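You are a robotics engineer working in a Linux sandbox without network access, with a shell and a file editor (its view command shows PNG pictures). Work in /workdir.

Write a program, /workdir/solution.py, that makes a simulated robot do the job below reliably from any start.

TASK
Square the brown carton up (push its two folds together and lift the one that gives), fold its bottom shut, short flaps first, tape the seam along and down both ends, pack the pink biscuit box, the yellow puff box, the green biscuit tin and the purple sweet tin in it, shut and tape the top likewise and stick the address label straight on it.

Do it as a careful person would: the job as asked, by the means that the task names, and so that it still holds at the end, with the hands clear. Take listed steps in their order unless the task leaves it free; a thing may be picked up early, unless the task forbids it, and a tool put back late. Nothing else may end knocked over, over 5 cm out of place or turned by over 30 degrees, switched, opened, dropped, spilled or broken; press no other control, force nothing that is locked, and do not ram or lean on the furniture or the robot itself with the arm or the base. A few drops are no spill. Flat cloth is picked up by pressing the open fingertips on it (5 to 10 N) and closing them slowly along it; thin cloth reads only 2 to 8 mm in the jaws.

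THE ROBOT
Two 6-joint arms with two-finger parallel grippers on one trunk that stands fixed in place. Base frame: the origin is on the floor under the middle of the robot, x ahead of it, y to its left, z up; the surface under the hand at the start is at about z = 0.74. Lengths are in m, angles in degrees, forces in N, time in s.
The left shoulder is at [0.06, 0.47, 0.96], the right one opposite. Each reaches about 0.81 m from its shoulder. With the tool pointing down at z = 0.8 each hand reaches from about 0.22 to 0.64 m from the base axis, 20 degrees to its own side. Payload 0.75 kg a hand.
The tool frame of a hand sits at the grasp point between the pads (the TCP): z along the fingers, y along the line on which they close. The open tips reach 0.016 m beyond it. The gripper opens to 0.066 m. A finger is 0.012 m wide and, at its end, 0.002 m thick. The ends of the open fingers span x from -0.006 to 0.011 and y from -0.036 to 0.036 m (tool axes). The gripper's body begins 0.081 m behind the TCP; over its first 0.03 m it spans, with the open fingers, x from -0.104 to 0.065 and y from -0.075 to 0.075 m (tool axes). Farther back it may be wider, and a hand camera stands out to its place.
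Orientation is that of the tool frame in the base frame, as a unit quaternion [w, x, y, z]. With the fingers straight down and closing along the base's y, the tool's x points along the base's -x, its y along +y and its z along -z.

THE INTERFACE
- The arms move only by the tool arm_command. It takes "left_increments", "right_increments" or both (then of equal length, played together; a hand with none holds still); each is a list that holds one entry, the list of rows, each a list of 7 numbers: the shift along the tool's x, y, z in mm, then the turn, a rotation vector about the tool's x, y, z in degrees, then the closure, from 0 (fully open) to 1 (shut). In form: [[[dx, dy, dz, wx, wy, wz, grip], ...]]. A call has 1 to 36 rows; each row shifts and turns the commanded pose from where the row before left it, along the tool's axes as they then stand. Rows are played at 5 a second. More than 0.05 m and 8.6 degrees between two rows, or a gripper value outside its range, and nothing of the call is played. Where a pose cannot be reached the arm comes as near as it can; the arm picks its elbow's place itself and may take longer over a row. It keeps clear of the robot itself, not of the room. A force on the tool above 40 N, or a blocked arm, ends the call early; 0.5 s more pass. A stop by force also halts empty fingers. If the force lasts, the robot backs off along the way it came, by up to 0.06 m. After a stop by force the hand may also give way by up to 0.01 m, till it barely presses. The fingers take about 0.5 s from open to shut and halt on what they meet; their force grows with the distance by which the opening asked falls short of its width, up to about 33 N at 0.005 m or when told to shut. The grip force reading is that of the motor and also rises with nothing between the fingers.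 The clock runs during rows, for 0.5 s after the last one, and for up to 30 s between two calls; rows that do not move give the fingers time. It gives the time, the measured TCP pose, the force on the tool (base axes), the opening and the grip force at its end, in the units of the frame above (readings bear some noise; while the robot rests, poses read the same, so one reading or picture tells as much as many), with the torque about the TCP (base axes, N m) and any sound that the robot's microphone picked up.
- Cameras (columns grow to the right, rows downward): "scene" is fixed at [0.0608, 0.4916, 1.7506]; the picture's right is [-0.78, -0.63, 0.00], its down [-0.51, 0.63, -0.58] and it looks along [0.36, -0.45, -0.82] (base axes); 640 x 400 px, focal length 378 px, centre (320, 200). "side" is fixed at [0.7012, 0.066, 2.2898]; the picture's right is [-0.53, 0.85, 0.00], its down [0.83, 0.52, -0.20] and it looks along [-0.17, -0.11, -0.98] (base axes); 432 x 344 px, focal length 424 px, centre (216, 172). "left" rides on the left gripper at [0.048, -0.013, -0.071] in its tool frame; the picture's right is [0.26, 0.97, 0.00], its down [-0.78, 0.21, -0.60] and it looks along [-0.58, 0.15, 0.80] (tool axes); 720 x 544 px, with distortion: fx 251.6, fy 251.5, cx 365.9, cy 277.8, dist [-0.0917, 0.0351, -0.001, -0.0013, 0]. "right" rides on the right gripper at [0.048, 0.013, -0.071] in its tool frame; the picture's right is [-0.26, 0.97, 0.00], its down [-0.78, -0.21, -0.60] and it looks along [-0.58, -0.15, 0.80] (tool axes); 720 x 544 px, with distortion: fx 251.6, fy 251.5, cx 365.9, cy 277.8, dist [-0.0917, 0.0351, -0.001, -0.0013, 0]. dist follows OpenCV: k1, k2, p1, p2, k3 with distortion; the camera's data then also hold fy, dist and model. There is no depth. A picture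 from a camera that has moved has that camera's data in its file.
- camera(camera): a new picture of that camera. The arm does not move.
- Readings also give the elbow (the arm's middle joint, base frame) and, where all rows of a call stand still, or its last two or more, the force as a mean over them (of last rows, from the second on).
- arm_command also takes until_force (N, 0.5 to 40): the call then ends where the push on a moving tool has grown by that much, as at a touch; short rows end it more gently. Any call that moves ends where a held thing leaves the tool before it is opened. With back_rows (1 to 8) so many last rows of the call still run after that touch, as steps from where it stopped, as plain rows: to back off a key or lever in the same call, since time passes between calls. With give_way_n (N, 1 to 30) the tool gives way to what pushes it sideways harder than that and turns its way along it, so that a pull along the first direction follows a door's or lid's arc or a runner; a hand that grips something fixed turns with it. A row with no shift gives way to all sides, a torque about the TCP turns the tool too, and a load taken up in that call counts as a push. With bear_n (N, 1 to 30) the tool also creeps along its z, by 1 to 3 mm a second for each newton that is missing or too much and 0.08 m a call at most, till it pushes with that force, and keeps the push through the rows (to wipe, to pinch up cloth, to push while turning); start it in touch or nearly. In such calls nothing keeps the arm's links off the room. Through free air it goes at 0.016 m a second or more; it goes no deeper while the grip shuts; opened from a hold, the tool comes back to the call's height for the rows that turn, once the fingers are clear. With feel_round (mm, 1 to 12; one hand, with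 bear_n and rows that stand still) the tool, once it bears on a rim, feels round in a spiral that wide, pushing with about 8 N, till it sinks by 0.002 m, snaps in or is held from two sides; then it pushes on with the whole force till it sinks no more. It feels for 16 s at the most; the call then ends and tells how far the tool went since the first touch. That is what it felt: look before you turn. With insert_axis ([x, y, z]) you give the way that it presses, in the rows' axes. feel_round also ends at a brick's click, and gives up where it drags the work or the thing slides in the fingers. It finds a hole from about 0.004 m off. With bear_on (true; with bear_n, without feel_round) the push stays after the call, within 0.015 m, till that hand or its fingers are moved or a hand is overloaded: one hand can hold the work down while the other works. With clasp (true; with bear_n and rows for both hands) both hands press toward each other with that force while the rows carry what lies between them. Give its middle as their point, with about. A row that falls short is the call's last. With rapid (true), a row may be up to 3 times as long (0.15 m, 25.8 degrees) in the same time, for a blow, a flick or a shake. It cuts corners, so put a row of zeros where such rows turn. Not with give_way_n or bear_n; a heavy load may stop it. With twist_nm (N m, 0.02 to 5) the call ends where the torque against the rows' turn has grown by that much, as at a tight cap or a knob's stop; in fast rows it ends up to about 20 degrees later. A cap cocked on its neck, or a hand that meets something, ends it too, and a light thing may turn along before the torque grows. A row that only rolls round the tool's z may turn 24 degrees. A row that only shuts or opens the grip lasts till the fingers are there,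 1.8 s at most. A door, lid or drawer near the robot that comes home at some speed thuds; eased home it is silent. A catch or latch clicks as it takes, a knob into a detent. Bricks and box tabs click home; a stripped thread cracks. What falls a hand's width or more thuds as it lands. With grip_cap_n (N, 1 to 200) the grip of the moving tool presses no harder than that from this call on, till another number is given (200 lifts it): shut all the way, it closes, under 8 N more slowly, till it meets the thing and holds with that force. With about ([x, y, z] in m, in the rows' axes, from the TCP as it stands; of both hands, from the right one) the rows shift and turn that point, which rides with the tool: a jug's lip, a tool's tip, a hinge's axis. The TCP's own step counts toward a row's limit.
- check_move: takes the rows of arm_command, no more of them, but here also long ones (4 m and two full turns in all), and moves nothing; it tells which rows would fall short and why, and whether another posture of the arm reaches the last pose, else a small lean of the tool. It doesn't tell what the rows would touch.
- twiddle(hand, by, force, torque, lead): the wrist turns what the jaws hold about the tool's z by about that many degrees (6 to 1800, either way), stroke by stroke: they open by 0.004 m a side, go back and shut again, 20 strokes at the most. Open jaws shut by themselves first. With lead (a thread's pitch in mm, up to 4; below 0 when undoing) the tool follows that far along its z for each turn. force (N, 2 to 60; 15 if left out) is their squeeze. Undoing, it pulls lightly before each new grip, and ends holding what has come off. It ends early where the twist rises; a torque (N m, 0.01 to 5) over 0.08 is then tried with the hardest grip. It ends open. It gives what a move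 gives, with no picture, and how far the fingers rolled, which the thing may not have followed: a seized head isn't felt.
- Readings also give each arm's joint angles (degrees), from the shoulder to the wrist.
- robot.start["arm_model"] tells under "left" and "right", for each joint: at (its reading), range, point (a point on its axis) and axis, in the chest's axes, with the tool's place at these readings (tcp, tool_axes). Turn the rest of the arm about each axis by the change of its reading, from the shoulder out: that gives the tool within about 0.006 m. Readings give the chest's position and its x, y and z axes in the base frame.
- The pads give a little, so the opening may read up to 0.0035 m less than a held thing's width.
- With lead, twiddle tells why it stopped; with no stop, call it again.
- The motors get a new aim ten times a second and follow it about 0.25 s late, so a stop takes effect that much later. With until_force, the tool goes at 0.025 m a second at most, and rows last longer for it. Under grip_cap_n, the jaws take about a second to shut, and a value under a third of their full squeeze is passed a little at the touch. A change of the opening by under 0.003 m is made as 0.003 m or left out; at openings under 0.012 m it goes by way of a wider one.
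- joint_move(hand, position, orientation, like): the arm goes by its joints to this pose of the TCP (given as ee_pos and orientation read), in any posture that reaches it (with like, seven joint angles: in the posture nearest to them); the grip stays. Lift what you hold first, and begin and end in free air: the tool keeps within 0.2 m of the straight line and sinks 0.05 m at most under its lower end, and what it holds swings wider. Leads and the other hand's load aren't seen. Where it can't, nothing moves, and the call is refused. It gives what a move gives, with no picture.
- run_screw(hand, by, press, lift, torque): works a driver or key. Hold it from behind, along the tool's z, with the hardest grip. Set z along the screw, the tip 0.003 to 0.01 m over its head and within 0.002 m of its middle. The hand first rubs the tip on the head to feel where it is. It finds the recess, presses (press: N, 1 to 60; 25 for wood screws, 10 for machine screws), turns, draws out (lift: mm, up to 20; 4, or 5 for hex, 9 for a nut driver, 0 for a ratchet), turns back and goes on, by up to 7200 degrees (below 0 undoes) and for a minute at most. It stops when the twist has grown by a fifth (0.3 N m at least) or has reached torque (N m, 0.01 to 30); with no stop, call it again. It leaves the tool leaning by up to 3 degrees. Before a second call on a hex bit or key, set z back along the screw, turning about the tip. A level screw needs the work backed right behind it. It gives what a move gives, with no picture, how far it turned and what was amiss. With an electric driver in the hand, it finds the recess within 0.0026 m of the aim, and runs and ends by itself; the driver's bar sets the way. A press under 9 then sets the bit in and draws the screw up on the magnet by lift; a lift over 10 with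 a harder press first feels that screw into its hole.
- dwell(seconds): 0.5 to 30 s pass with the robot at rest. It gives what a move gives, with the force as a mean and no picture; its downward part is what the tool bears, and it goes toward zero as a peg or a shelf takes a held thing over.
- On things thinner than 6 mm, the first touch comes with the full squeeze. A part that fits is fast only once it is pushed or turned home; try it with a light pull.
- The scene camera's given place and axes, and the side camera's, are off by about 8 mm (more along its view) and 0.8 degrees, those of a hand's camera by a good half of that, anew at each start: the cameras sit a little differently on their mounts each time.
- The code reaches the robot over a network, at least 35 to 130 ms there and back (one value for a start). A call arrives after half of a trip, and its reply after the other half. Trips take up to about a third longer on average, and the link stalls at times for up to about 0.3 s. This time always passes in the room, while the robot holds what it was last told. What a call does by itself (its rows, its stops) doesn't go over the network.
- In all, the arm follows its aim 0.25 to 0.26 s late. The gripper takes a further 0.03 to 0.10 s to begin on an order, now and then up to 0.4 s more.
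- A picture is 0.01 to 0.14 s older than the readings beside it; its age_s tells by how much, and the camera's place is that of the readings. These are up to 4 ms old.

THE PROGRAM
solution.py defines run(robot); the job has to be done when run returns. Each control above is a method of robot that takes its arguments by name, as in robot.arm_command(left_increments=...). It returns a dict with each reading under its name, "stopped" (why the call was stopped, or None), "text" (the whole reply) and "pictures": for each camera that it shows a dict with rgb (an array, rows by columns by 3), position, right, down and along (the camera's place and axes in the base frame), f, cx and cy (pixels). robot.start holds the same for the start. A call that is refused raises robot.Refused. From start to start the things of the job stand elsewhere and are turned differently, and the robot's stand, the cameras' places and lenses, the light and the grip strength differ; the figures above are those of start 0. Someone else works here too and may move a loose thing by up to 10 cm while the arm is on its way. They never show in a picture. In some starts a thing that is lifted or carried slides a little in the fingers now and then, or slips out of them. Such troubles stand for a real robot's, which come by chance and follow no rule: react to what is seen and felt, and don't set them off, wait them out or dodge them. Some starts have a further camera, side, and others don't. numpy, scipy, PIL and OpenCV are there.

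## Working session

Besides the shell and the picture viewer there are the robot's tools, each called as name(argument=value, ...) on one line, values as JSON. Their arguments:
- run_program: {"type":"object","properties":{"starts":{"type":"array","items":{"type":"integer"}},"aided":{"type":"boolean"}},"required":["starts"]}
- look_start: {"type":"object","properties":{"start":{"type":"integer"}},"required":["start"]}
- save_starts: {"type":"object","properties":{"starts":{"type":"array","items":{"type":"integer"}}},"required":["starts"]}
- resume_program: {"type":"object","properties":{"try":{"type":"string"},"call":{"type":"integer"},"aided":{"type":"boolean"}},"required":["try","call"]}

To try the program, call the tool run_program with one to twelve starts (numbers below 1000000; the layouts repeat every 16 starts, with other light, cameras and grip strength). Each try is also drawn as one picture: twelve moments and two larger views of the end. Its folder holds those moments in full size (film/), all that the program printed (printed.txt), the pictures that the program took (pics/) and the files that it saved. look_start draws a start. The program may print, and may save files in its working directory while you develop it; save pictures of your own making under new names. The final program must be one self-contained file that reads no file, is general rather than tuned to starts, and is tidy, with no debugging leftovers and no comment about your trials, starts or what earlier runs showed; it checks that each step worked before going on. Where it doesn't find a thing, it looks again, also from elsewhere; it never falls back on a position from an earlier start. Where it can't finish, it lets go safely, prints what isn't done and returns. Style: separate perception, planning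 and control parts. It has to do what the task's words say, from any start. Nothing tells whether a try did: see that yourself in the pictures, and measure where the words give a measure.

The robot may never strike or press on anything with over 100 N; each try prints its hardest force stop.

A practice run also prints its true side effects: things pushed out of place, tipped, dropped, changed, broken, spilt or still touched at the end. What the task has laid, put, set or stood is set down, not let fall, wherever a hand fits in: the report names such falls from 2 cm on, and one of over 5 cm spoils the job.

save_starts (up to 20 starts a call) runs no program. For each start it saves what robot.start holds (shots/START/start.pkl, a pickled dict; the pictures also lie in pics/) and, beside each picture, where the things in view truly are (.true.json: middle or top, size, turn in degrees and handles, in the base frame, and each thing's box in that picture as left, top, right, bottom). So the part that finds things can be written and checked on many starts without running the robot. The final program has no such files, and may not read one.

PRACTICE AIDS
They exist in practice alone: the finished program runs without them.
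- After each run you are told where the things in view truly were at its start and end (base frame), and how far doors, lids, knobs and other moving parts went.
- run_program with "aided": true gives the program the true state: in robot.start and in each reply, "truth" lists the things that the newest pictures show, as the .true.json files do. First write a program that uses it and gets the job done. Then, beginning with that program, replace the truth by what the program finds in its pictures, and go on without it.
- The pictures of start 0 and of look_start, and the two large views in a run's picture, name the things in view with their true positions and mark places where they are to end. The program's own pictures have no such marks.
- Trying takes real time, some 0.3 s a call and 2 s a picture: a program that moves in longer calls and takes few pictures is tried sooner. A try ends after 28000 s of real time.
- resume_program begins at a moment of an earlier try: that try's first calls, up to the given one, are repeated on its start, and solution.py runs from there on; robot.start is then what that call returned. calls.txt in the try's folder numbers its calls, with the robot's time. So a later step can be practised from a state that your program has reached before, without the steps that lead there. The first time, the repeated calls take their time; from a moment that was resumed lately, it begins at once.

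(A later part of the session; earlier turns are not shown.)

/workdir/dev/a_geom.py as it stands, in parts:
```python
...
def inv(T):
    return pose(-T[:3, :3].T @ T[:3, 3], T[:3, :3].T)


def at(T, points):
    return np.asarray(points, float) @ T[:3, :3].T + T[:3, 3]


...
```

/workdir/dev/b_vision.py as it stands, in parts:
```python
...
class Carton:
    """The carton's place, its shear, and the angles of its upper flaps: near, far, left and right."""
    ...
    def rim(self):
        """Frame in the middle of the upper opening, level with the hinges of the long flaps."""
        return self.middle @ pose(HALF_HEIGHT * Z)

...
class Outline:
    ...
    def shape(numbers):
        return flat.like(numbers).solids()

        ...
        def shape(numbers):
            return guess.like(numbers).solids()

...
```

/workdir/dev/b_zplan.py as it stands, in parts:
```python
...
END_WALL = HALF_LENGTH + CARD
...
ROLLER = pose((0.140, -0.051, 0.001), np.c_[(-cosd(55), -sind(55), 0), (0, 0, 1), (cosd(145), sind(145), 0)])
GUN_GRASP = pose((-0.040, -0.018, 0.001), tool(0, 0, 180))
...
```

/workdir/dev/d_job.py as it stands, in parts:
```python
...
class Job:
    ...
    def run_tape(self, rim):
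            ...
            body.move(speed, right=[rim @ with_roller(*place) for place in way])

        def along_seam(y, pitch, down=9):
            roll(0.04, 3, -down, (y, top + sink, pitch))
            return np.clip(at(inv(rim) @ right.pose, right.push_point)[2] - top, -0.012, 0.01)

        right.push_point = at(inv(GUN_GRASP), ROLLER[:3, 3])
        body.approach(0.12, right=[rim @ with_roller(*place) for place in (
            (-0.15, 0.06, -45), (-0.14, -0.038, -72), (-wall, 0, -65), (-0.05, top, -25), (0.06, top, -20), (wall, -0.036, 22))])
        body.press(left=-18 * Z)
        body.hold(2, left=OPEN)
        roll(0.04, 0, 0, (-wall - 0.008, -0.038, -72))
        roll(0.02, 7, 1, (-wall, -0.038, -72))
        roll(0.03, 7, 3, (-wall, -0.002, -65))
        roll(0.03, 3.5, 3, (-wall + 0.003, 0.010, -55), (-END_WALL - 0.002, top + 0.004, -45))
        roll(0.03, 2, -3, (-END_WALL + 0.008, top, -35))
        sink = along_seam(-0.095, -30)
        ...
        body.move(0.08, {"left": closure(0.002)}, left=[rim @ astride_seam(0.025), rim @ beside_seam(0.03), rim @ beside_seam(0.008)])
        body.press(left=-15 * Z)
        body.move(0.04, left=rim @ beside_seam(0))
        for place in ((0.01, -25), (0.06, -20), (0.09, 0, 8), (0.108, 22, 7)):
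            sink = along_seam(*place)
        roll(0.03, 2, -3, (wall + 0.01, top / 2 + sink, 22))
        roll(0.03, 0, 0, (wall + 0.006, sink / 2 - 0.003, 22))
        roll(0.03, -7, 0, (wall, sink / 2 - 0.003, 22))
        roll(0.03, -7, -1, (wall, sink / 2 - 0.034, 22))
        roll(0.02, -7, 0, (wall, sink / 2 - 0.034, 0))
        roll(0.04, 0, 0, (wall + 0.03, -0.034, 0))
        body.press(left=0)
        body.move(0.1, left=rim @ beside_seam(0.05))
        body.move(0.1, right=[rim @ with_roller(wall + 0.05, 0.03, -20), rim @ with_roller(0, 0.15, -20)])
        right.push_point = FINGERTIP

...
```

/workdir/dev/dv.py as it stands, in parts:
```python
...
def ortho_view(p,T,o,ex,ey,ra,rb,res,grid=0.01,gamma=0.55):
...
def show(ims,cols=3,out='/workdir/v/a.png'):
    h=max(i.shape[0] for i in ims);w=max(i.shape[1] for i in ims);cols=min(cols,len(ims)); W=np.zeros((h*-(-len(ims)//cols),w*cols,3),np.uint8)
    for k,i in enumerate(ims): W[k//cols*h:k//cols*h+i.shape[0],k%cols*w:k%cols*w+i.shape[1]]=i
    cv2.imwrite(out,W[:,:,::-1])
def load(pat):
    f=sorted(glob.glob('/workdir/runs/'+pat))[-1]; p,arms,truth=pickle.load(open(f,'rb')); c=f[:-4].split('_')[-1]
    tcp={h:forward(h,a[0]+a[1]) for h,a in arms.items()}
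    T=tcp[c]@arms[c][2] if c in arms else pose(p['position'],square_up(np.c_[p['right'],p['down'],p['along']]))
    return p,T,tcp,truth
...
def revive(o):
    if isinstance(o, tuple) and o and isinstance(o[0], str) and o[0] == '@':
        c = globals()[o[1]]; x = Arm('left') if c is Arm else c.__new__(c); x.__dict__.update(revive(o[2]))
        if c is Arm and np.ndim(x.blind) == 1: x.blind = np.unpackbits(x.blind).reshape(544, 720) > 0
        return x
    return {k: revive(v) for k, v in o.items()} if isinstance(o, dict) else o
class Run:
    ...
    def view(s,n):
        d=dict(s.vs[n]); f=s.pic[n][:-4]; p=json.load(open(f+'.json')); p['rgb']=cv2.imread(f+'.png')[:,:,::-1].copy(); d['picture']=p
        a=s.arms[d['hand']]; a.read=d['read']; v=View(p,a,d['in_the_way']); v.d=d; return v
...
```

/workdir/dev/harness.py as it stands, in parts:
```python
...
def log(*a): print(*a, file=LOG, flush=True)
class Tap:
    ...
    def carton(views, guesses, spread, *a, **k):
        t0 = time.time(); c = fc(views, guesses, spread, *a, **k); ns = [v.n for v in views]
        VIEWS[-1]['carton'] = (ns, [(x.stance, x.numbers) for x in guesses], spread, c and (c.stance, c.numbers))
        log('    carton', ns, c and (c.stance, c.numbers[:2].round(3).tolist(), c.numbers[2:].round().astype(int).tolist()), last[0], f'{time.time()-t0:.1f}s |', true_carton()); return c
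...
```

View /workdir/v/a.png

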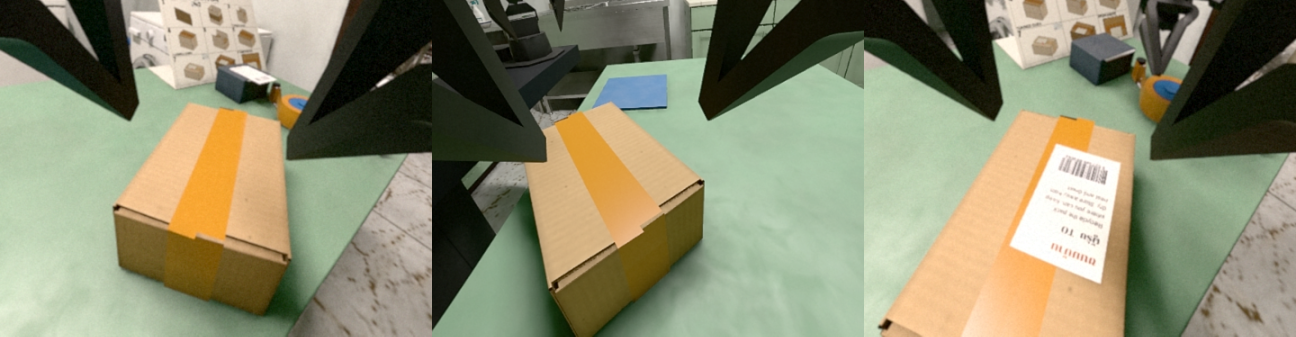

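```bash
cd /workdir/dev; grep heard ../runs/090_start2/log.txt | tr '\n' ';'; echo; grep heard ../runs/088_start2/log.txt | tr '\n' ';'; echo; rm -f /workdir/v/a.png; python3 - <<'E'
exec(open('/workdir/dev/dv.py').read())
r=Run('090'); r8=Run('088')
im=cv2.imread(r.pic[509])[::-1,::-1,::-1]
a=cv2.resize(im[0:240,160:520],None,fx=2,fy=2,interpolation=cv2.INTER_CUBIC)
v=r.view(502); rim=r.job.carton.rim
p=v.d['picture']; b=ortho_view(p,v.pose,at(rim,(0,-END_WALL,0)),rim[:3,0],Z,(-0.06,0.06),(-0.1,0.02),0.00025,0.02,0.6)
show([a,b],2)
for R,ns in ((r8,range(267,273)),(r,range(470,476))):
    c=revive(pickle.load(open(R.d+('state_263.pkl' if R is r8 else 'state_466.pkl'),'rb'))[2]).carton
    for n,t,w,_,H in R.rec:
        if n in ns and 'right' in H:
            P=inv(c.rim)@H['right']['pose']@inv(GUN_GRASP)@ROLLER; print(n,(P[:3,3]*1000).round(),round(-np.degrees(np.arctan2(P[2,0],P[1,0])),1),H['right']['F'])
E
```

```text
      ! 471 711.7 heard: rip, snap, rip;      ! 472 714.1 heard: snap, rip, rip;      ! 474 719.7 heard: rip;      ! 475 721.1 heard: rip;      ! 476 723.2 heard: rip;      ! 479 731.6 heard: rip;      ! 480 734.0 heard: rip, rip;      ! 481 737.0 heard: rip;      ! 482 739.7 heard: rip;      ! 485 743.2 heard: rip;      ! 486 745.0 heard: rip, snap, rip;      ! 487 749.1 heard: snap;
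      ! 269 355.6 heard: rip;      ! 271 361.1 heard: rip;      ! 272 362.5 heard: rip;      ! 273 364.9 heard: rip;      ! 276 373.2 heard: rip, rip;      ! 277 375.6 heard: rip;      ! 278 378.6 heard: rip;      ! 279 381.4 heard: rip;      ! 281 384.0 heard: rip;      ! 283 386.7 heard: rip;      ! 284 390.9 heard: snap;
267 [   0. -131.  -43.] -71.9 [6.6, 1.5, -8.0]
268 [   1. -124.  -46.] -69.6 [10.1, -3.7, -6.5]
269 [   2. -119.   -9.] -62.1 [7.7, -1.1, -7.8]
270 [  6. -93.  19.] -46.4 [5.4, 2.7, -5.3]
271 [  5. -93.  19.] -36.3 [6.0, 2.7, 0.1]
272 [  4. -84.  18.] -30.5 [5.6, 2.4, 4.3]
470 [  -0. -134.  -41.] -71.8 [6.0, 2.0, -8.9]
471 [   0. -123.  -44.] -69.4 [9.4, -2.6, -7.7]
472 [   2. -117.   -6.] -62.6 [8.3, -1.2, -8.6]
473 [  2. -97.  20.] -46.0 [5.5, 2.3, -6.6]
474 [  2. -95.  17.] -36.4 [3.3, 1.2, -3.0]
475 [  0. -83.  17.] -30.7 [3.8, 1.4, 1.7]
```

View /workdir/v/a.png

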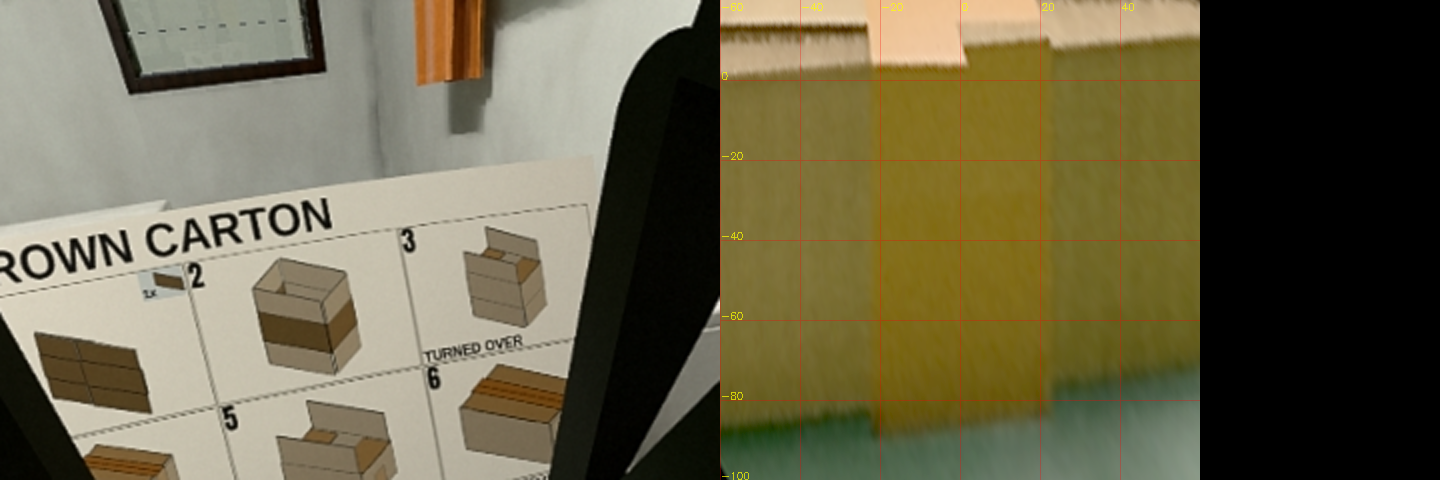

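```bash
cd /workdir/dev; rm -f /workdir/v/a.png; python3 - <<'E'
exec(open('/workdir/dev/dv.py').read())
r8=Run('088'); r=Run('090'); ims=[]
for R,ns,ref in ((r8,(296,299),302),(r,(499,502),505)):
    c=[v['carton'][3] for n,v in R.vs.items() if 'carton' in v and ref in v['carton'][0]][0]; rim=Carton(c[0],*c[1][:4],c[1][4:]).rim
    for n,s in zip(ns,(1,-1)):
        v=R.view(n); ims.append(ortho_view(v.d['picture'],v.pose,at(rim,(0,s*END_WALL,0)),rim[:3,0]*-s,Z,(-0.045,0.045),(-0.11,0.015),0.0004,0.02,0.6))
im=cv2.imread(Run('089').pic[457])[::-1,::-1,::-1]
ims.append(cv2.resize(im[60:230,170:420],None,fx=1.85,fy=1.85,interpolation=cv2.INTER_CUBIC))
W=np.zeros((315,sum(i.shape[1] for i in ims),3),np.uint8); x=0
for i in ims: W[:i.shape[0],x:x+i.shape[1]]=i[:315]; x+=i.shape[1]
cv2.imwrite('/workdir/v/a.png',W[:,:,::-1])
for R,ns,st in ((r8,range(278,286),263),(r,range(481,489),466)):
    c=revive(pickle.load(open(R.d+f'state_{st}.pkl','rb'))[2]).carton
    for n,t,w,_,H in R.rec:
        if n in ns and 'right' in H:
            P=inv(c.rim)@H['right']['pose']@inv(GUN_GRASP)@ROLLER; print(n,(P[:3,3]*1000).round(),round(-np.degrees(np.arctan2(P[2,0],P[1,0])),1),H['right']['F'],H['right']['width'])
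E
```

```text
278 [-3. 98. 17.] 1.6 [-0.6, -4.6, 2.2] 0.0218
279 [ -4. 117.  14.] 23.8 [0.4, -6.2, 1.9] 0.0218
280 [ -6. 147.  -4.] 20.1 [0.7, -7.0, -2.8] 0.0218
281 [  1. 135.  -6.] 20.2 [-0.6, 0.8, -1.0] 0.0218
282 [  3. 118. -14.] 18.5 [-3.2, 11.1, -6.3] 0.0231
283 [  4. 117. -41.] 18.7 [-3.2, 3.6, -1.6] 0.0231
284 [  6. 117. -34.] -1.9 [-3.5, 8.9, -4.4] 0.0231
285 [ -1. 156. -39.] -1.0 [-1.0, -6.0, -4.2] 0.0231
481 [-6. 96. 15.] 1.8 [0.0, -5.7, 4.1] 0.0218
482 [-12. 131.   0.] 20.3 [-0.8, -6.4, -2.8] 0.0218
483 [ -8. 146. -19.] 20.2 [0.4, -7.6, -3.4] 0.0218
484 [ -1. 131. -15.] 20.7 [0.8, 5.1, -4.7] 0.0218
485 [  5. 117. -21.] 18.6 [-1.8, 11.2, -7.6] 0.0228
486 [  3. 117. -51.] 18.8 [-3.7, -2.7, -0.6] 0.0228
487 [  6. 118. -40.] -1.6 [-2.7, 9.8, -4.4] 0.0228
488 [ -1. 155. -39.] -0.8 [-1.5, -6.5, -2.3] 0.0228
```

View /workdir/v/a.png

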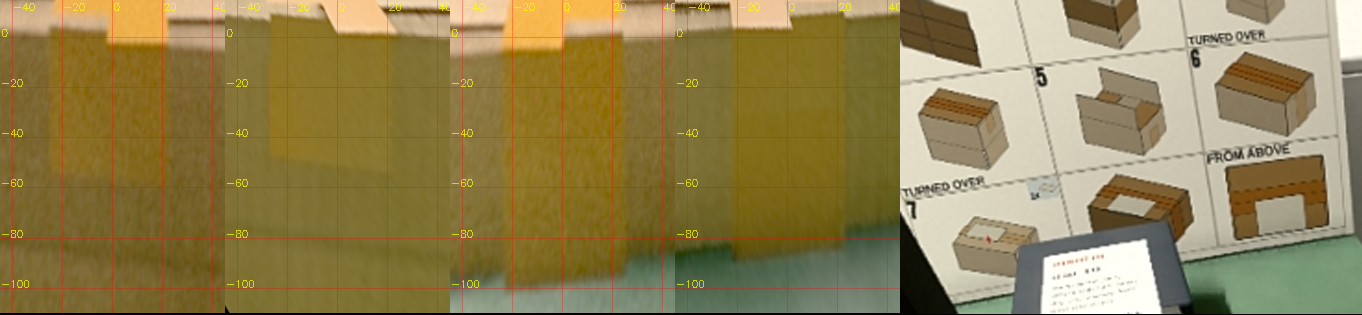

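```bash
cd /workdir/dev; python3 - <<'E'
d=open('d_job.py').read()
d=d.replace("-0.038, -72)","-0.032, -72)").replace("sink / 2 - 0.034","sink / 2 - 0.028").replace("(wall + 0.03, -0.034, 0)","(wall + 0.03, -0.028, 0)").replace("(wall, -0.036, 22)","(wall, -0.03, 22)")
open('d_job.py','w').write(d)
E
cat > sm <<'E'
#!/bin/bash
# one line per start of a batch: troubles and end
cd /workdir/runs; p=${1:-$(ls -d [0-9]*/|sort|tail -1|cut -c1-3)}
for d in $(ls -d ${p}_*/|sort -V); do echo "$d $(grep '^==' $d/log.txt|tail -1|cut -c1-30) | $(grep '^end' $d/log.txt|cut -c1-14) pops $(grep -c '> pop_open' $d/log.txt) drags $(grep -c '> drag_flat' $d/log.txt) raises $(grep -c '> raise_walls' $d/log.txt) snaps $(grep -o snap $d/log.txt|wc -l)"
grep -E 'TROUBLE|thud|Traceback|Error|stopped' $d/log.txt | grep -v "row . (.* hand): the held thing left the tool$" | sed -E "s/; the commanded pose is now.*//; s/ +/ /g; s/, \('require', [0-9]+\)//" | cut -c1-${W:-170}; done
E
chmod +x sm; ./mk 'TRIES=2'
```

```text
(no output)
```

run_program(starts=[0,1,3,4,5,9], aided=true)

```text
start 0: the program ran to its end; ended at 611 s after 373 calls; force stops 0; side effects: none; picture: runs/091_start0/film.png
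truly, at the start (base frame, m): brown carton middle [0.378, -0.036, 0.742], turned -94.0 degrees; pink biscuit box middle [0.341, 0.322, 0.766], turned -27.0 degrees; brown carton inside top [0.336, -0.033, 0.818], turned -94.0 degrees; yellow puff box middle [0.384, 0.407, 0.766], turned -27.0 degrees; green biscuit tin middle [0.437, 0.273, 0.766], turned -27.0 degrees; purple sweet tin middle [0.481, 0.359, 0.766], turned -27.0 degrees; address label middle [0.613, -0.431, 0.815], turned -90.0 degrees; brown carton left bottom flap middle [0.299, 0.005, 0.748], turned to 0.0 degrees (shut 90.0, open 0.0); brown carton front bottom flap middle [0.292, -0.029, 0.742], turned to 0.0 degrees (shut 90.0, open 0.0); brown carton left wall middle [0.381, -0.001, 0.748], turned to 2.0 degrees (shut 90.0, open 0.0); brown carton back bottom flap middle [0.281, -0.179, 0.751], turned to 0.0 degrees (shut 90.0, open 0.0); brown carton back wall middle [0.367, -0.185, 0.751], turned to 178.0 degrees (shut 90.0, open 0.0); order board middle [0.403, 0.344, 0.744], turned -27.0 degrees; brown carton left top flap middle [0.463, -0.007, 0.748], turned to 0.0 degrees (shut 90.0, open 0.0); brown carton front top flap middle [0.464, -0.042, 0.742], turned to 0.0 degrees (shut 90.0, open 0.0); brown carton back top flap middle [0.453, -0.192, 0.751], turned to 0.0 degrees (shut 90.0, open 0.0)
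truly, at the end (base frame, m): brown carton middle [0.377, -0.065, 0.864], turned -48.0 degrees; pink biscuit box middle [0.341, 0.322, 0.766], turned -27.0 degrees; brown carton inside top [0.434, -0.014, 0.906], turned -48.0 degrees; yellow puff box middle [0.384, 0.407, 0.766], turned -27.0 degrees; green biscuit tin middle [0.437, 0.273, 0.766], turned -27.0 degrees; purple sweet tin middle [0.481, 0.359, 0.766], turned -27.0 degrees; address label middle [0.613, -0.431, 0.815], turned -90.0 degrees; blue tape gun middle [0.409, -0.423, 0.769], turned 9.0 degrees; order board middle [0.403, 0.344, 0.744], turned -27.0 degrees; brown carton right wall middle [0.511, -0.098, 0.864], turned to 88.5 degrees (shut 90.0, open 0.0); brown carton right bottom flap middle [0.486, -0.069, 0.905], turned to 95.6 degrees (shut 90.0, open 0.0); brown carton left wall middle [0.361, 0.068, 0.864], turned to 88.5 degrees (shut 90.0, open 0.0); brown carton front bottom flap middle [0.406, -0.039, 0.912], turned to 90.5 degrees (shut 90.0, open 0.0); brown carton left bottom flap middle [0.386, 0.04, 0.904], turned to 95.7 degrees (shut 90.0, open 0.0); label feeder middle [0.639, -0.431, 0.777], turned -90.0 degrees; brown carton right top flap middle [0.51, -0.098, 0.782], turned to 0.0 degrees (shut 90.0, open 0.0)
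truly, parts that move: brown carton left bottom flap turns from 90 (shut) to 0 (open) degrees: 0 at the start, -0.7 to 164.4 on the way, 95.7 at the end; brown carton front bottom flap turns from 90 (shut) to 0 (open) degrees: 0 at the start, -0.3 to 90.6 on the way, 90.5 at the end; brown carton left wall turns from 90 (shut) to 0 (open) degrees: 2 at the start, 2 to 135 on the way, 88.5 at the end; brown carton back bottom flap turns from 90 (shut) to 0 (open) degrees: 0 at the start, -0.2 to 90.5 on the way, 90.5 at the end; brown carton back wall turns from 90 (shut) to 0 (open) degrees: 178 at the start, 45 to 178 on the way, 91.5 at the end; brown carton left top flap turns from 90 (shut) to 0 (open) degrees: 0 at the start, 0 to 0 on the way, -0 at the end; brown carton front top flap turns from 90 (shut) to 0 (open) degrees: 0 at the start, -1.9 to 1.1 on the way, -0.3 at the end; brown carton back top flap turns from 90 (shut) to 0 (open) degrees: 0 at the start, 0 to 2.8 on the way, 0.6 at the end
Trouble in trying to tape the bottom: the tape does not cover the seam and both ends
Trouble in trying to tape the bottom: the tape does not cover the seam and both ends

start 1: the program ran to its end; ended at 948 s after 592 calls; force stops 1, the hardest at 40 N; side effects: none; picture: runs/091_start1/film.png
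truly, at the start (base frame, m): brown carton middle [0.481, 0.003, 0.742], turned -82.0 degrees; pink biscuit box middle [0.494, 0.38, 0.766], turned 162.0 degrees; brown carton inside top [0.439, -0.003, 0.818], turned -82.0 degrees; yellow puff box middle [0.465, 0.289, 0.766], turned 162.0 degrees; green biscuit tin middle [0.391, 0.413, 0.766], turned 162.0 degrees; purple sweet tin middle [0.362, 0.322, 0.766], turned 162.0 degrees; address label middle [0.674, -0.299, 0.815], turned -92.0 degrees; brown carton left bottom flap middle [0.394, 0.026, 0.748], turned to 0.0 degrees (shut 90.0, open 0.0); brown carton front bottom flap middle [0.395, -0.01, 0.742], turned to 0.0 degrees (shut 90.0, open 0.0); order board middle [0.437, 0.348, 0.744], turned 162.0 degrees; brown carton back bottom flap middle [0.417, -0.158, 0.751], turned to 0.0 degrees (shut 90.0, open 0.0); brown carton left wall middle [0.475, 0.038, 0.748], turned to 2.0 degrees (shut 90.0, open 0.0); brown carton right bottom flap middle [0.426, -0.192, 0.744], turned to -0.0 degrees (shut 90.0, open 0.0); brown carton back wall middle [0.502, -0.145, 0.751], turned to 178.0 degrees (shut 90.0, open 0.0); brown carton right wall middle [0.507, -0.18, 0.744], turned to 2.0 degrees (shut 90.0, open 0.0); brown carton left top flap middle [0.557, 0.05, 0.748], turned to 0.0 degrees (shut 90.0, open 0.0)
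truly, at the end (base frame, m): brown carton middle [0.477, 0.028, 0.79], turned -50.0 degrees; pink biscuit box middle [0.446, 0.002, 0.765], turned 129.0 degrees; brown carton inside top [0.418, -0.021, 0.748], turned -50.0 degrees; yellow puff box middle [0.391, -0.042, 0.765], turned 131.0 degrees; green biscuit tin middle [0.447, -0.004, 0.802], turned -158.0 degrees; purple sweet tin middle [0.399, -0.045, 0.802], turned -158.0 degrees; address label middle [0.401, -0.044, 0.84], turned 39.0 degrees; blue tape gun middle [0.464, -0.373, 0.769], turned 11.0 degrees; order board middle [0.437, 0.348, 0.744], turned 162.0 degrees; brown carton right top flap middle [0.467, -0.081, 0.83], turned to 96.8 degrees (shut 90.0, open 0.0); brown carton right wall middle [0.492, -0.109, 0.79], turned to 87.4 degrees (shut 90.0, open 0.0); brown carton back top flap middle [0.393, -0.051, 0.838], turned to 90.5 degrees (shut 90.0, open 0.0); brown carton back wall middle [0.364, -0.076, 0.79], turned to 92.6 degrees (shut 90.0, open 0.0); brown carton left top flap middle [0.374, 0.034, 0.831], turned to 95.4 degrees (shut 90.0, open 0.0); brown carton left wall middle [0.348, 0.062, 0.79], turned to 87.4 degrees (shut 90.0, open 0.0); brown carton front top flap middle [0.448, 0.004, 0.838], turned to 90.4 degrees (shut 90.0, open 0.0)
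truly, parts that move: brown carton left bottom flap turns from 90 (shut) to 0 (open) degrees: 0 at the start, -2.4 to 168.1 on the way, 89.7 at the end; brown carton front bottom flap turns from 90 (shut) to 0 (open) degrees: 0 at the start, -0.1 to 90.5 on the way, 90 at the end; brown carton back bottom flap turns from 90 (shut) to 0 (open) degrees: 0 at the start, 0 to 90.5 on the way, 90 at the end; brown carton left wall turns from 90 (shut) to 0 (open) degrees: 2 at the start, 2 to 135 on the way, 87.4 at the end; brown carton right bottom flap turns from 90 (shut) to 0 (open) degrees: -0 at the start, -1.2 to 163.4 on the way, 89.7 at the end; brown carton back wall turns from 90 (shut) to 0 (open) degrees: 178 at the start, 45 to 178 on the way, 92.6 at the end; brown carton right wall turns from 90 (shut) to 0 (open) degrees: 2 at the start, 2 to 135 on the way, 87.4 at the end; brown carton left top flap turns from 90 (shut) to 0 (open) degrees: 0 at the start, -0.5 to 167.5 on the way, 95.4 at the end
Trouble in trying to square the carton up: stopped in row 5 (left hand): the force on the tool passed its limit at 40 N (the readings are from after the stop); the commanded pose is now the measured one
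The carton is packed, taped and labelled.

start 3: the program ran to its end; ended at 287 s after 199 calls; force stops 0; side effects: none; picture: runs/091_start3/film.png
truly, at the start (base frame, m): brown carton middle [0.458, 0.082, 0.742], turned -90.0 degrees; pink biscuit box middle [0.493, 0.305, 0.766], turned 55.0 degrees; brown carton inside top [0.416, 0.082, 0.818], turned -90.0 degrees; yellow puff box middle [0.414, 0.36, 0.766], turned 55.0 degrees; green biscuit tin middle [0.555, 0.393, 0.766], turned 55.0 degrees; purple sweet tin middle [0.477, 0.448, 0.766], turned 55.0 degrees; address label middle [0.666, -0.426, 0.815], turned -98.0 degrees; brown carton back bottom flap middle [0.372, -0.068, 0.751], turned to 0.0 degrees (shut 90.0, open 0.0); brown carton front bottom flap middle [0.372, 0.082, 0.742], turned to 0.0 degrees (shut 90.0, open 0.0); brown carton back wall middle [0.458, -0.068, 0.751], turned to 178.0 degrees (shut 90.0, open 0.0); brown carton left bottom flap middle [0.376, 0.117, 0.748], turned to 0.0 degrees (shut 90.0, open 0.0); brown carton left wall middle [0.458, 0.117, 0.748], turned to 2.0 degrees (shut 90.0, open 0.0); order board middle [0.479, 0.369, 0.744], turned 55.0 degrees; brown carton back top flap middle [0.544, -0.068, 0.751], turned to 0.0 degrees (shut 90.0, open 0.0); brown carton front top flap middle [0.545, 0.082, 0.742], turned to 0.0 degrees (shut 90.0, open 0.0); brown carton left top flap middle [0.541, 0.117, 0.748], turned to 0.0 degrees (shut 90.0, open 0.0)
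truly, at the end (base frame, m): brown carton middle [0.448, -0.044, 0.742], turned -90.0 degrees; pink biscuit box middle [0.493, 0.305, 0.766], turned 55.0 degrees; yellow puff box middle [0.414, 0.36, 0.766], turned 55.0 degrees; green biscuit tin middle [0.555, 0.393, 0.766], turned 55.0 degrees; purple sweet tin middle [0.477, 0.448, 0.766], turned 55.0 degrees; address label middle [0.666, -0.426, 0.815], turned -98.0 degrees; blue tape gun middle [0.459, -0.405, 0.769], turned 10.0 degrees; brown carton right bottom flap middle [0.366, -0.175, 0.816], turned to -0.0 degrees (shut 90.0, open 0.0); brown carton right wall middle [0.448, -0.175, 0.816], turned to 75.3 degrees (shut 90.0, open 0.0); order board middle [0.479, 0.369, 0.744], turned 55.0 degrees; brown carton back bottom flap middle [0.362, -0.083, 0.891], turned to 0.0 degrees (shut 90.0, open 0.0); brown carton right top flap middle [0.53, -0.175, 0.816], turned to -0.0 degrees (shut 90.0, open 0.0); brown carton back wall middle [0.448, -0.082, 0.891], turned to 104.7 degrees (shut 90.0, open 0.0); brown carton back top flap middle [0.534, -0.082, 0.891], turned to 0.0 degrees (shut 90.0, open 0.0); brown carton left bottom flap middle [0.365, 0.048, 0.817], turned to 1.0 degrees (shut 90.0, open 0.0); brown carton left wall middle [0.448, 0.048, 0.817], turned to 75.3 degrees (shut 90.0, open 0.0)
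truly, parts that move: brown carton back bottom flap turns from 90 (shut) to 0 (open) degrees: 0 at the start, 0 to 0 on the way, 0 at the end; brown carton front bottom flap turns from 90 (shut) to 0 (open) degrees: 0 at the start, 0 to 0.4 on the way, 0.4 at the end; brown carton back wall turns from 90 (shut) to 0 (open) degrees: 178 at the start, 45 to 178 on the way, 104.7 at the end; brown carton left bottom flap turns from 90 (shut) to 0 (open) degrees: 0 at the start, 0 to 1.6 on the way, 1 at the end; brown carton left wall turns from 90 (shut) to 0 (open) degrees: 2 at the start, 2 to 135 on the way, 75.3 at the end; brown carton back top flap turns from 90 (shut) to 0 (open) degrees: 0 at the start, 0 to 0 on the way, 0 at the end; brown carton front top flap turns from 90 (shut) to 0 (open) degrees: 0 at the start, 0 to 0.4 on the way, 0.3 at the end; brown carton left top flap turns from 90 (shut) to 0 (open) degrees: 0 at the start, 0 to 0 on the way, 0 at the end
Trouble in trying to stand it bottom up: the right hand cannot work from [ 0.31  -0.216  0.949]
Trouble in trying to stand it bottom up: the right hand cannot work from [ 0.31  -0.216  0.949]

start 4: the program ran to its end; ended at 602 s after 391 calls; force stops 1, the hardest at 40 N; side effects: none; picture: runs/091_start4/film.png
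truly, at the start (base frame, m): brown carton middle [0.497, 0.041, 0.742], turned -128.0 degrees; pink biscuit box middle [0.5, 0.385, 0.766], turned 125.0 degrees; brown carton inside top [0.463, 0.067, 0.818], turned -128.0 degrees; yellow puff box middle [0.422, 0.329, 0.766], turned 125.0 degrees; green biscuit tin middle [0.438, 0.473, 0.766], turned 125.0 degrees; purple sweet tin middle [0.359, 0.417, 0.766], turned 125.0 degrees; address label middle [0.663, -0.33, 0.815], turned -89.0 degrees; brown carton back bottom flap middle [0.337, -0.025, 0.751], turned to 0.0 degrees (shut 90.0, open 0.0); brown carton right bottom flap middle [0.318, -0.055, 0.744], turned to -0.0 degrees (shut 90.0, open 0.0); brown carton back wall middle [0.405, -0.078, 0.751], turned to 178.0 degrees (shut 90.0, open 0.0); brown carton right wall middle [0.383, -0.105, 0.744], turned to 2.0 degrees (shut 90.0, open 0.0); brown carton front bottom flap middle [0.428, 0.094, 0.742], turned to 0.0 degrees (shut 90.0, open 0.0); brown carton left bottom flap middle [0.453, 0.119, 0.748], turned to 0.0 degrees (shut 90.0, open 0.0); order board middle [0.435, 0.394, 0.744], turned 125.0 degrees; brown carton back top flap middle [0.473, -0.13, 0.751], turned to 0.0 degrees (shut 90.0, open 0.0); brown carton right top flap middle [0.448, -0.156, 0.744], turned to -0.0 degrees (shut 90.0, open 0.0)
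truly, at the end (base frame, m): brown carton middle [0.359, 0.045, 0.864], turned -48.0 degrees; pink biscuit box middle [0.5, 0.385, 0.766], turned 125.0 degrees; brown carton inside top [0.416, 0.096, 0.906], turned -48.0 degrees; yellow puff box middle [0.422, 0.329, 0.766], turned 125.0 degrees; green biscuit tin middle [0.438, 0.473, 0.766], turned 125.0 degrees; purple sweet tin middle [0.359, 0.417, 0.766], turned 125.0 degrees; address label middle [0.663, -0.33, 0.815], turned -89.0 degrees; brown carton left bottom flap middle [0.368, 0.148, 0.905], turned to 94.5 degrees (shut 90.0, open 0.0); brown carton left wall middle [0.344, 0.178, 0.864], turned to 87.5 degrees (shut 90.0, open 0.0); brown carton back bottom flap middle [0.455, 0.122, 0.935], turned to 53.0 degrees (shut 90.0, open 0.0); blue tape gun middle [0.461, -0.422, 0.769], turned 10.0 degrees; brown carton back wall middle [0.478, 0.143, 0.864], turned to 92.5 degrees (shut 90.0, open 0.0); order board middle [0.435, 0.394, 0.744], turned 125.0 degrees; brown carton left top flap middle [0.344, 0.178, 0.782], turned to -0.4 degrees (shut 90.0, open 0.0); brown carton front bottom flap middle [0.382, 0.066, 0.935], turned to 53.3 degrees (shut 90.0, open 0.0); brown carton back top flap middle [0.477, 0.142, 0.778], turned to 1.2 degrees (shut 90.0, open 0.0)
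truly, parts that move: brown carton back bottom flap turns from 90 (shut) to 0 (open) degrees: 0 at the start, -1.5 to 90.5 on the way, 53 at the end; brown carton right bottom flap turns from 90 (shut) to 0 (open) degrees: -0 at the start, -0.9 to 164.6 on the way, 97.1 at the end; brown carton back wall turns from 90 (shut) to 0 (open) degrees: 178 at the start, 45 to 178 on the way, 92.5 at the end; brown carton right wall turns from 90 (shut) to 0 (open) degrees: 2 at the start, 2 to 135 on the way, 87.5 at the end; brown carton front bottom flap turns from 90 (shut) to 0 (open) degrees: 0 at the start, -1.5 to 90.4 on the way, 53.3 at the end; brown carton left bottom flap turns from 90 (shut) to 0 (open) degrees: 0 at the start, -1.2 to 166.1 on the way, 94.5 at the end; brown carton back top flap turns from 90 (shut) to 0 (open) degrees: 0 at the start, 0 to 1.5 on the way, 1.2 at the end; brown carton right top flap turns from 90 (shut) to 0 (open) degrees: -0 at the start, -0 to 0.3 on the way, 0.3 at the end
Trouble in trying to square the carton up: stopped in row 10 (left hand): the force on the tool passed its limit at 40 N (the readings are from after the stop); the commanded pose is now the measured one
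Trouble in trying to tape the bottom: the tape does not cover the seam and both ends
Trouble in trying to tape the bottom: the right hand cannot work from [ 0.558 -0.062  1.144]

start 5: the program ran to its end; ended at 283 s after 198 calls; force stops 0; side effects: none; picture: runs/091_start5/film.png
truly, at the start (base frame, m): brown carton middle [0.361, 0.01, 0.742], turned -92.0 degrees; pink biscuit box middle [0.347, 0.359, 0.766], turned -81.0 degrees; brown carton inside top [0.319, 0.011, 0.818], turned -92.0 degrees; yellow puff box middle [0.442, 0.374, 0.766], turned -81.0 degrees; green biscuit tin middle [0.364, 0.252, 0.766], turned -81.0 degrees; purple sweet tin middle [0.459, 0.267, 0.766], turned -81.0 degrees; address label middle [0.57, -0.331, 0.815], turned -89.0 degrees; order board middle [0.402, 0.322, 0.744], turned -81.0 degrees; brown carton back wall middle [0.355, -0.14, 0.751], turned to 178.0 degrees (shut 90.0, open 0.0); brown carton left wall middle [0.362, 0.045, 0.748], turned to 2.0 degrees (shut 90.0, open 0.0); brown carton back bottom flap middle [0.269, -0.137, 0.751], turned to 0.0 degrees (shut 90.0, open 0.0); brown carton front bottom flap middle [0.274, 0.013, 0.742], turned to 0.0 degrees (shut 90.0, open 0.0); brown carton left bottom flap middle [0.28, 0.048, 0.748], turned to 0.0 degrees (shut 90.0, open 0.0); brown carton back top flap middle [0.442, -0.143, 0.751], turned to 0.0 degrees (shut 90.0, open 0.0); brown carton front top flap middle [0.447, 0.007, 0.742], turned to 0.0 degrees (shut 90.0, open 0.0); brown carton left top flap middle [0.444, 0.042, 0.748], turned to 0.0 degrees (shut 90.0, open 0.0)
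truly, at the end (base frame, m): brown carton middle [0.451, -0.036, 0.742], turned -87.0 degrees; pink biscuit box middle [0.347, 0.359, 0.766], turned -81.0 degrees; yellow puff box middle [0.442, 0.374, 0.766], turned -81.0 degrees; green biscuit tin middle [0.364, 0.252, 0.766], turned -80.0 degrees; purple sweet tin middle [0.459, 0.267, 0.766], turned -81.0 degrees; address label middle [0.57, -0.331, 0.815], turned -89.0 degrees; blue tape gun middle [0.358, -0.354, 0.769], turned 10.0 degrees; brown carton right bottom flap middle [0.375, -0.171, 0.815], turned to -0.0 degrees (shut 90.0, open 0.0); order board middle [0.402, 0.322, 0.744], turned -81.0 degrees; brown carton right wall middle [0.457, -0.167, 0.816], turned to 75.0 degrees (shut 90.0, open 0.0); brown carton back bottom flap middle [0.367, -0.079, 0.89], turned to 0.0 degrees (shut 90.0, open 0.0); brown carton back wall middle [0.453, -0.075, 0.89], turned to 105.0 degrees (shut 90.0, open 0.0); brown carton right top flap middle [0.54, -0.163, 0.815], turned to 0.0 degrees (shut 90.0, open 0.0); label feeder middle [0.596, -0.331, 0.777], turned -89.0 degrees; brown carton back top flap middle [0.539, -0.071, 0.89], turned to 0.0 degrees (shut 90.0, open 0.0); brown carton left wall middle [0.447, 0.056, 0.817], turned to 75.0 degrees (shut 90.0, open 0.0)
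truly, parts that move: brown carton back wall turns from 90 (shut) to 0 (open) degrees: 178 at the start, 45 to 178 on the way, 105 at the end; brown carton left wall turns from 90 (shut) to 0 (open) degrees: 2 at the start, 2 to 135 on the way, 75 at the end; brown carton back bottom flap turns from 90 (shut) to 0 (open) degrees: 0 at the start, 0 to 0 on the way, 0 at the end; brown carton front bottom flap turns from 90 (shut) to 0 (open) degrees: 0 at the start, 0 to 0.5 on the way, 0.5 at the end; brown carton left bottom flap turns from 90 (shut) to 0 (open) degrees: 0 at the start, -0.1 to 2.2 on the way, 1.1 at the end; brown carton back top flap turns from 90 (shut) to 0 (open) degrees: 0 at the start, 0 to 0 on the way, 0 at the end; brown carton front top flap turns from 90 (shut) to 0 (open) degrees: 0 at the start, 0 to 0.6 on the way, 0.5 at the end; brown carton left top flap turns from 90 (shut) to 0 (open) degrees: 0 at the start, 0 to 0 on the way, 0 at the end
Trouble in trying to stand it bottom up: the right hand cannot work from [ 0.313 -0.219  0.949]
Trouble in trying to stand it bottom up: the right hand cannot work from [ 0.313 -0.219  0.949]

start 9: the program ran to its end; ended at 650 s after 414 calls; force stops 0; side effects: none; picture: runs/091_start9/film.png
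truly, at the start (base frame, m): brown carton middle [0.401, 0.11, 0.742], turned -117.0 degrees; pink biscuit box middle [0.434, 0.437, 0.766], turned 173.0 degrees; brown carton inside top [0.363, 0.129, 0.818], turned -117.0 degrees; yellow puff box middle [0.423, 0.342, 0.766], turned 173.0 degrees; green biscuit tin middle [0.327, 0.449, 0.766], turned 173.0 degrees; purple sweet tin middle [0.316, 0.354, 0.766], turned 173.0 degrees; address label middle [0.565, -0.326, 0.815], turned -85.0 degrees; brown carton back bottom flap middle [0.256, 0.015, 0.751], turned to 0.0 degrees (shut 90.0, open 0.0); brown carton back wall middle [0.333, -0.024, 0.751], turned to 178.0 degrees (shut 90.0, open 0.0); brown carton back top flap middle [0.41, -0.063, 0.751], turned to 0.0 degrees (shut 90.0, open 0.0); brown carton front bottom flap middle [0.324, 0.149, 0.742], turned to 0.0 degrees (shut 90.0, open 0.0); order board middle [0.384, 0.394, 0.744], turned 173.0 degrees; brown carton left bottom flap middle [0.343, 0.178, 0.748], turned to 0.0 degrees (shut 90.0, open 0.0); brown carton left wall middle [0.417, 0.141, 0.748], turned to 2.0 degrees (shut 90.0, open 0.0); brown carton front top flap middle [0.478, 0.071, 0.742], turned to 0.0 degrees (shut 90.0, open 0.0); brown carton left top flap middle [0.49, 0.104, 0.748], turned to 0.0 degrees (shut 90.0, open 0.0)
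truly, at the end (base frame, m): brown carton middle [0.445, -0.008, 0.79], turned -86.0 degrees; pink biscuit box middle [0.405, -0.013, 0.765], turned 95.0 degrees; yellow puff box middle [0.336, -0.018, 0.765], turned 95.0 degrees; green biscuit tin middle [0.403, -0.015, 0.802], turned 177.0 degrees; purple sweet tin middle [0.427, 0.312, 0.776], turned -160.0 degrees; address label middle [0.565, -0.326, 0.815], turned -85.0 degrees; blue tape gun middle [0.359, -0.377, 0.769], turned 11.0 degrees; brown carton right top flap middle [0.377, -0.128, 0.872], turned to 0.0 degrees (shut 90.0, open 0.0); order board middle [0.384, 0.394, 0.744], turned 173.0 degrees; brown carton left top flap middle [0.361, 0.095, 0.872], turned to 0.0 degrees (shut 90.0, open 0.0); label feeder middle [0.591, -0.323, 0.777], turned -85.0 degrees; brown carton right wall middle [0.376, -0.128, 0.79], turned to 87.7 degrees (shut 90.0, open 0.0); brown carton left wall middle [0.361, 0.095, 0.79], turned to 87.7 degrees (shut 90.0, open 0.0); brown carton right bottom flap middle [0.372, -0.09, 0.746], turned to 90.0 degrees (shut 90.0, open 0.0); brown carton back top flap middle [0.271, -0.026, 0.87], turned to -33.9 degrees (shut 90.0, open 0.0); brown carton front top flap middle [0.466, -0.007, 0.87], turned to -33.2 degrees (shut 90.0, open 0.0)
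truly, parts that move: brown carton back bottom flap turns from 90 (shut) to 0 (open) degrees: 0 at the start, -1.3 to 90.5 on the way, 90.3 at the end; brown carton back wall turns from 90 (shut) to 0 (open) degrees: 178 at the start, 45 to 178 on the way, 92.3 at the end; brown carton back top flap turns from 90 (shut) to 0 (open) degrees: 0 at the start, -71.5 to 2.2 on the way, -33.9 at the end; brown carton front bottom flap turns from 90 (shut) to 0 (open) degrees: 0 at the start, -1.1 to 90.5 on the way, 90.3 at the end; brown carton left bottom flap turns from 90 (shut) to 0 (open) degrees: 0 at the start, -0.4 to 163.2 on the way, 90 at the end; brown carton left wall turns from 90 (shut) to 0 (open) degrees: 2 at the start, 2 to 135 on the way, 87.7 at the end; brown carton front top flap turns from 90 (shut) to 0 (open) degrees: 0 at the start, -70.4 to 0.6 on the way, -33.2 at the end; brown carton left top flap turns from 90 (shut) to 0 (open) degrees: 0 at the start, 0 to 0 on the way, 0 at the end
Trouble in trying to pack the purple sweet tin: stopped in row 13 (left hand): the held thing left the tool; the commanded pose is now the measured one
Trouble in trying to pack the purple sweet tin: the purple sweet tin is not seen
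```

```bash
cd /workdir/dev; ./sm
```

```text
091_start0/ == 6 tape the bottom | end 373 610.7  pops 1 drags 1 raises 1 snaps 2
 ! 202 299.3 stopped in row 6 (left hand): the held thing left the tool
 ! 203 301.1 stopped in row 4 (left hand): the held thing left the tool
 ! 204 302.5 stopped in row 2 (right hand): the held thing left the tool
 TROUBLE 290 the tape does not cover the seam and both ends [('tape_seam', 1507)]
 TROUBLE 364 the tape does not cover the seam and both ends [('tape_seam', 1507)]
091_start1/ == 18 take the hands away | end 592 948.4  pops 2 drags 2 raises 2 snaps 3
 ! 149 206.4 stopped in row 5 (left hand): the force on the tool passed its limit at 40 N (the readings are from after the stop)
 TROUBLE 149 stopped in row 5 (left hand): the force on the tool passed its limit at 40 N (the readings are from after the stop)
 ! 276 391.2 stopped in row 4 (left hand): the held thing left the tool
 ! 277 392.5 stopped in row 2 (right hand): the held thing left the tool
 ! 477 744.6 stopped in row 4 (left hand): the held thing left the tool
 ! 478 746.0 stopped in row 2 (left hand): the held thing left the tool
091_start3/ == 3 stand it bottom up | end 199 286.7  pops 1 drags 1 raises 1 snaps 0
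 TROUBLE 181 the right hand cannot work from [ 0.31 -0.216 0.949] [('stand_up', 1440), ('approach', 1180), ('travel', 1169), ('posture_for', 678)]
 TROUBLE 190 the right hand cannot work from [ 0.31 -0.216 0.949] [('stand_up', 1440), ('approach', 1180), ('travel', 1169), ('posture_for', 678)]
091_start4/ == 6 tape the bottom | end 391 602.0  pops 2 drags 2 raises 1 snaps 1
 ! 157 217.6 stopped in row 10 (left hand): the force on the tool passed its limit at 40 N (the readings are from after the stop)
 TROUBLE 157 stopped in row 10 (left hand): the force on the tool passed its limit at 40 N (the readings are from after the stop)
 ! 260 368.4 stopped in row 6 (right hand): the held thing left the tool
 TROUBLE 346 the tape does not cover the seam and both ends [('tape_seam', 1507)]
 TROUBLE 377 the right hand cannot work from [ 0.558 -0.062 1.144] [('run_tape', 1562), ('approach', 1180), ('travel', 1169), ('posture_for', 678)]
091_start5/ == 3 stand it bottom up | end 198 282.8  pops 1 drags 1 raises 1 snaps 0
 TROUBLE 180 the right hand cannot work from [ 0.313 -0.219 0.949] [('stand_up', 1440), ('approach', 1180), ('travel', 1169), ('posture_for', 678)]
 TROUBLE 189 the right hand cannot work from [ 0.313 -0.219 0.949] [('stand_up', 1440), ('approach', 1180), ('travel', 1169), ('posture_for', 678)]
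091_start9/ == 13 pack the purple sweet ti | end 414 650.2  pops 1 drags 1 raises 1 snaps 1
 ! 201 294.2 stopped in row 6 (left hand): the held thing left the tool
 ! 385 616.4 heard: thud | stopped in row 13 (left hand): the held thing left the tool
 TROUBLE 385 stopped in row 13 (left hand): the held thing left the tool
 TROUBLE 405 the purple sweet tin is not seen [('pack', 1677), ('see_thing', 1305)]
```

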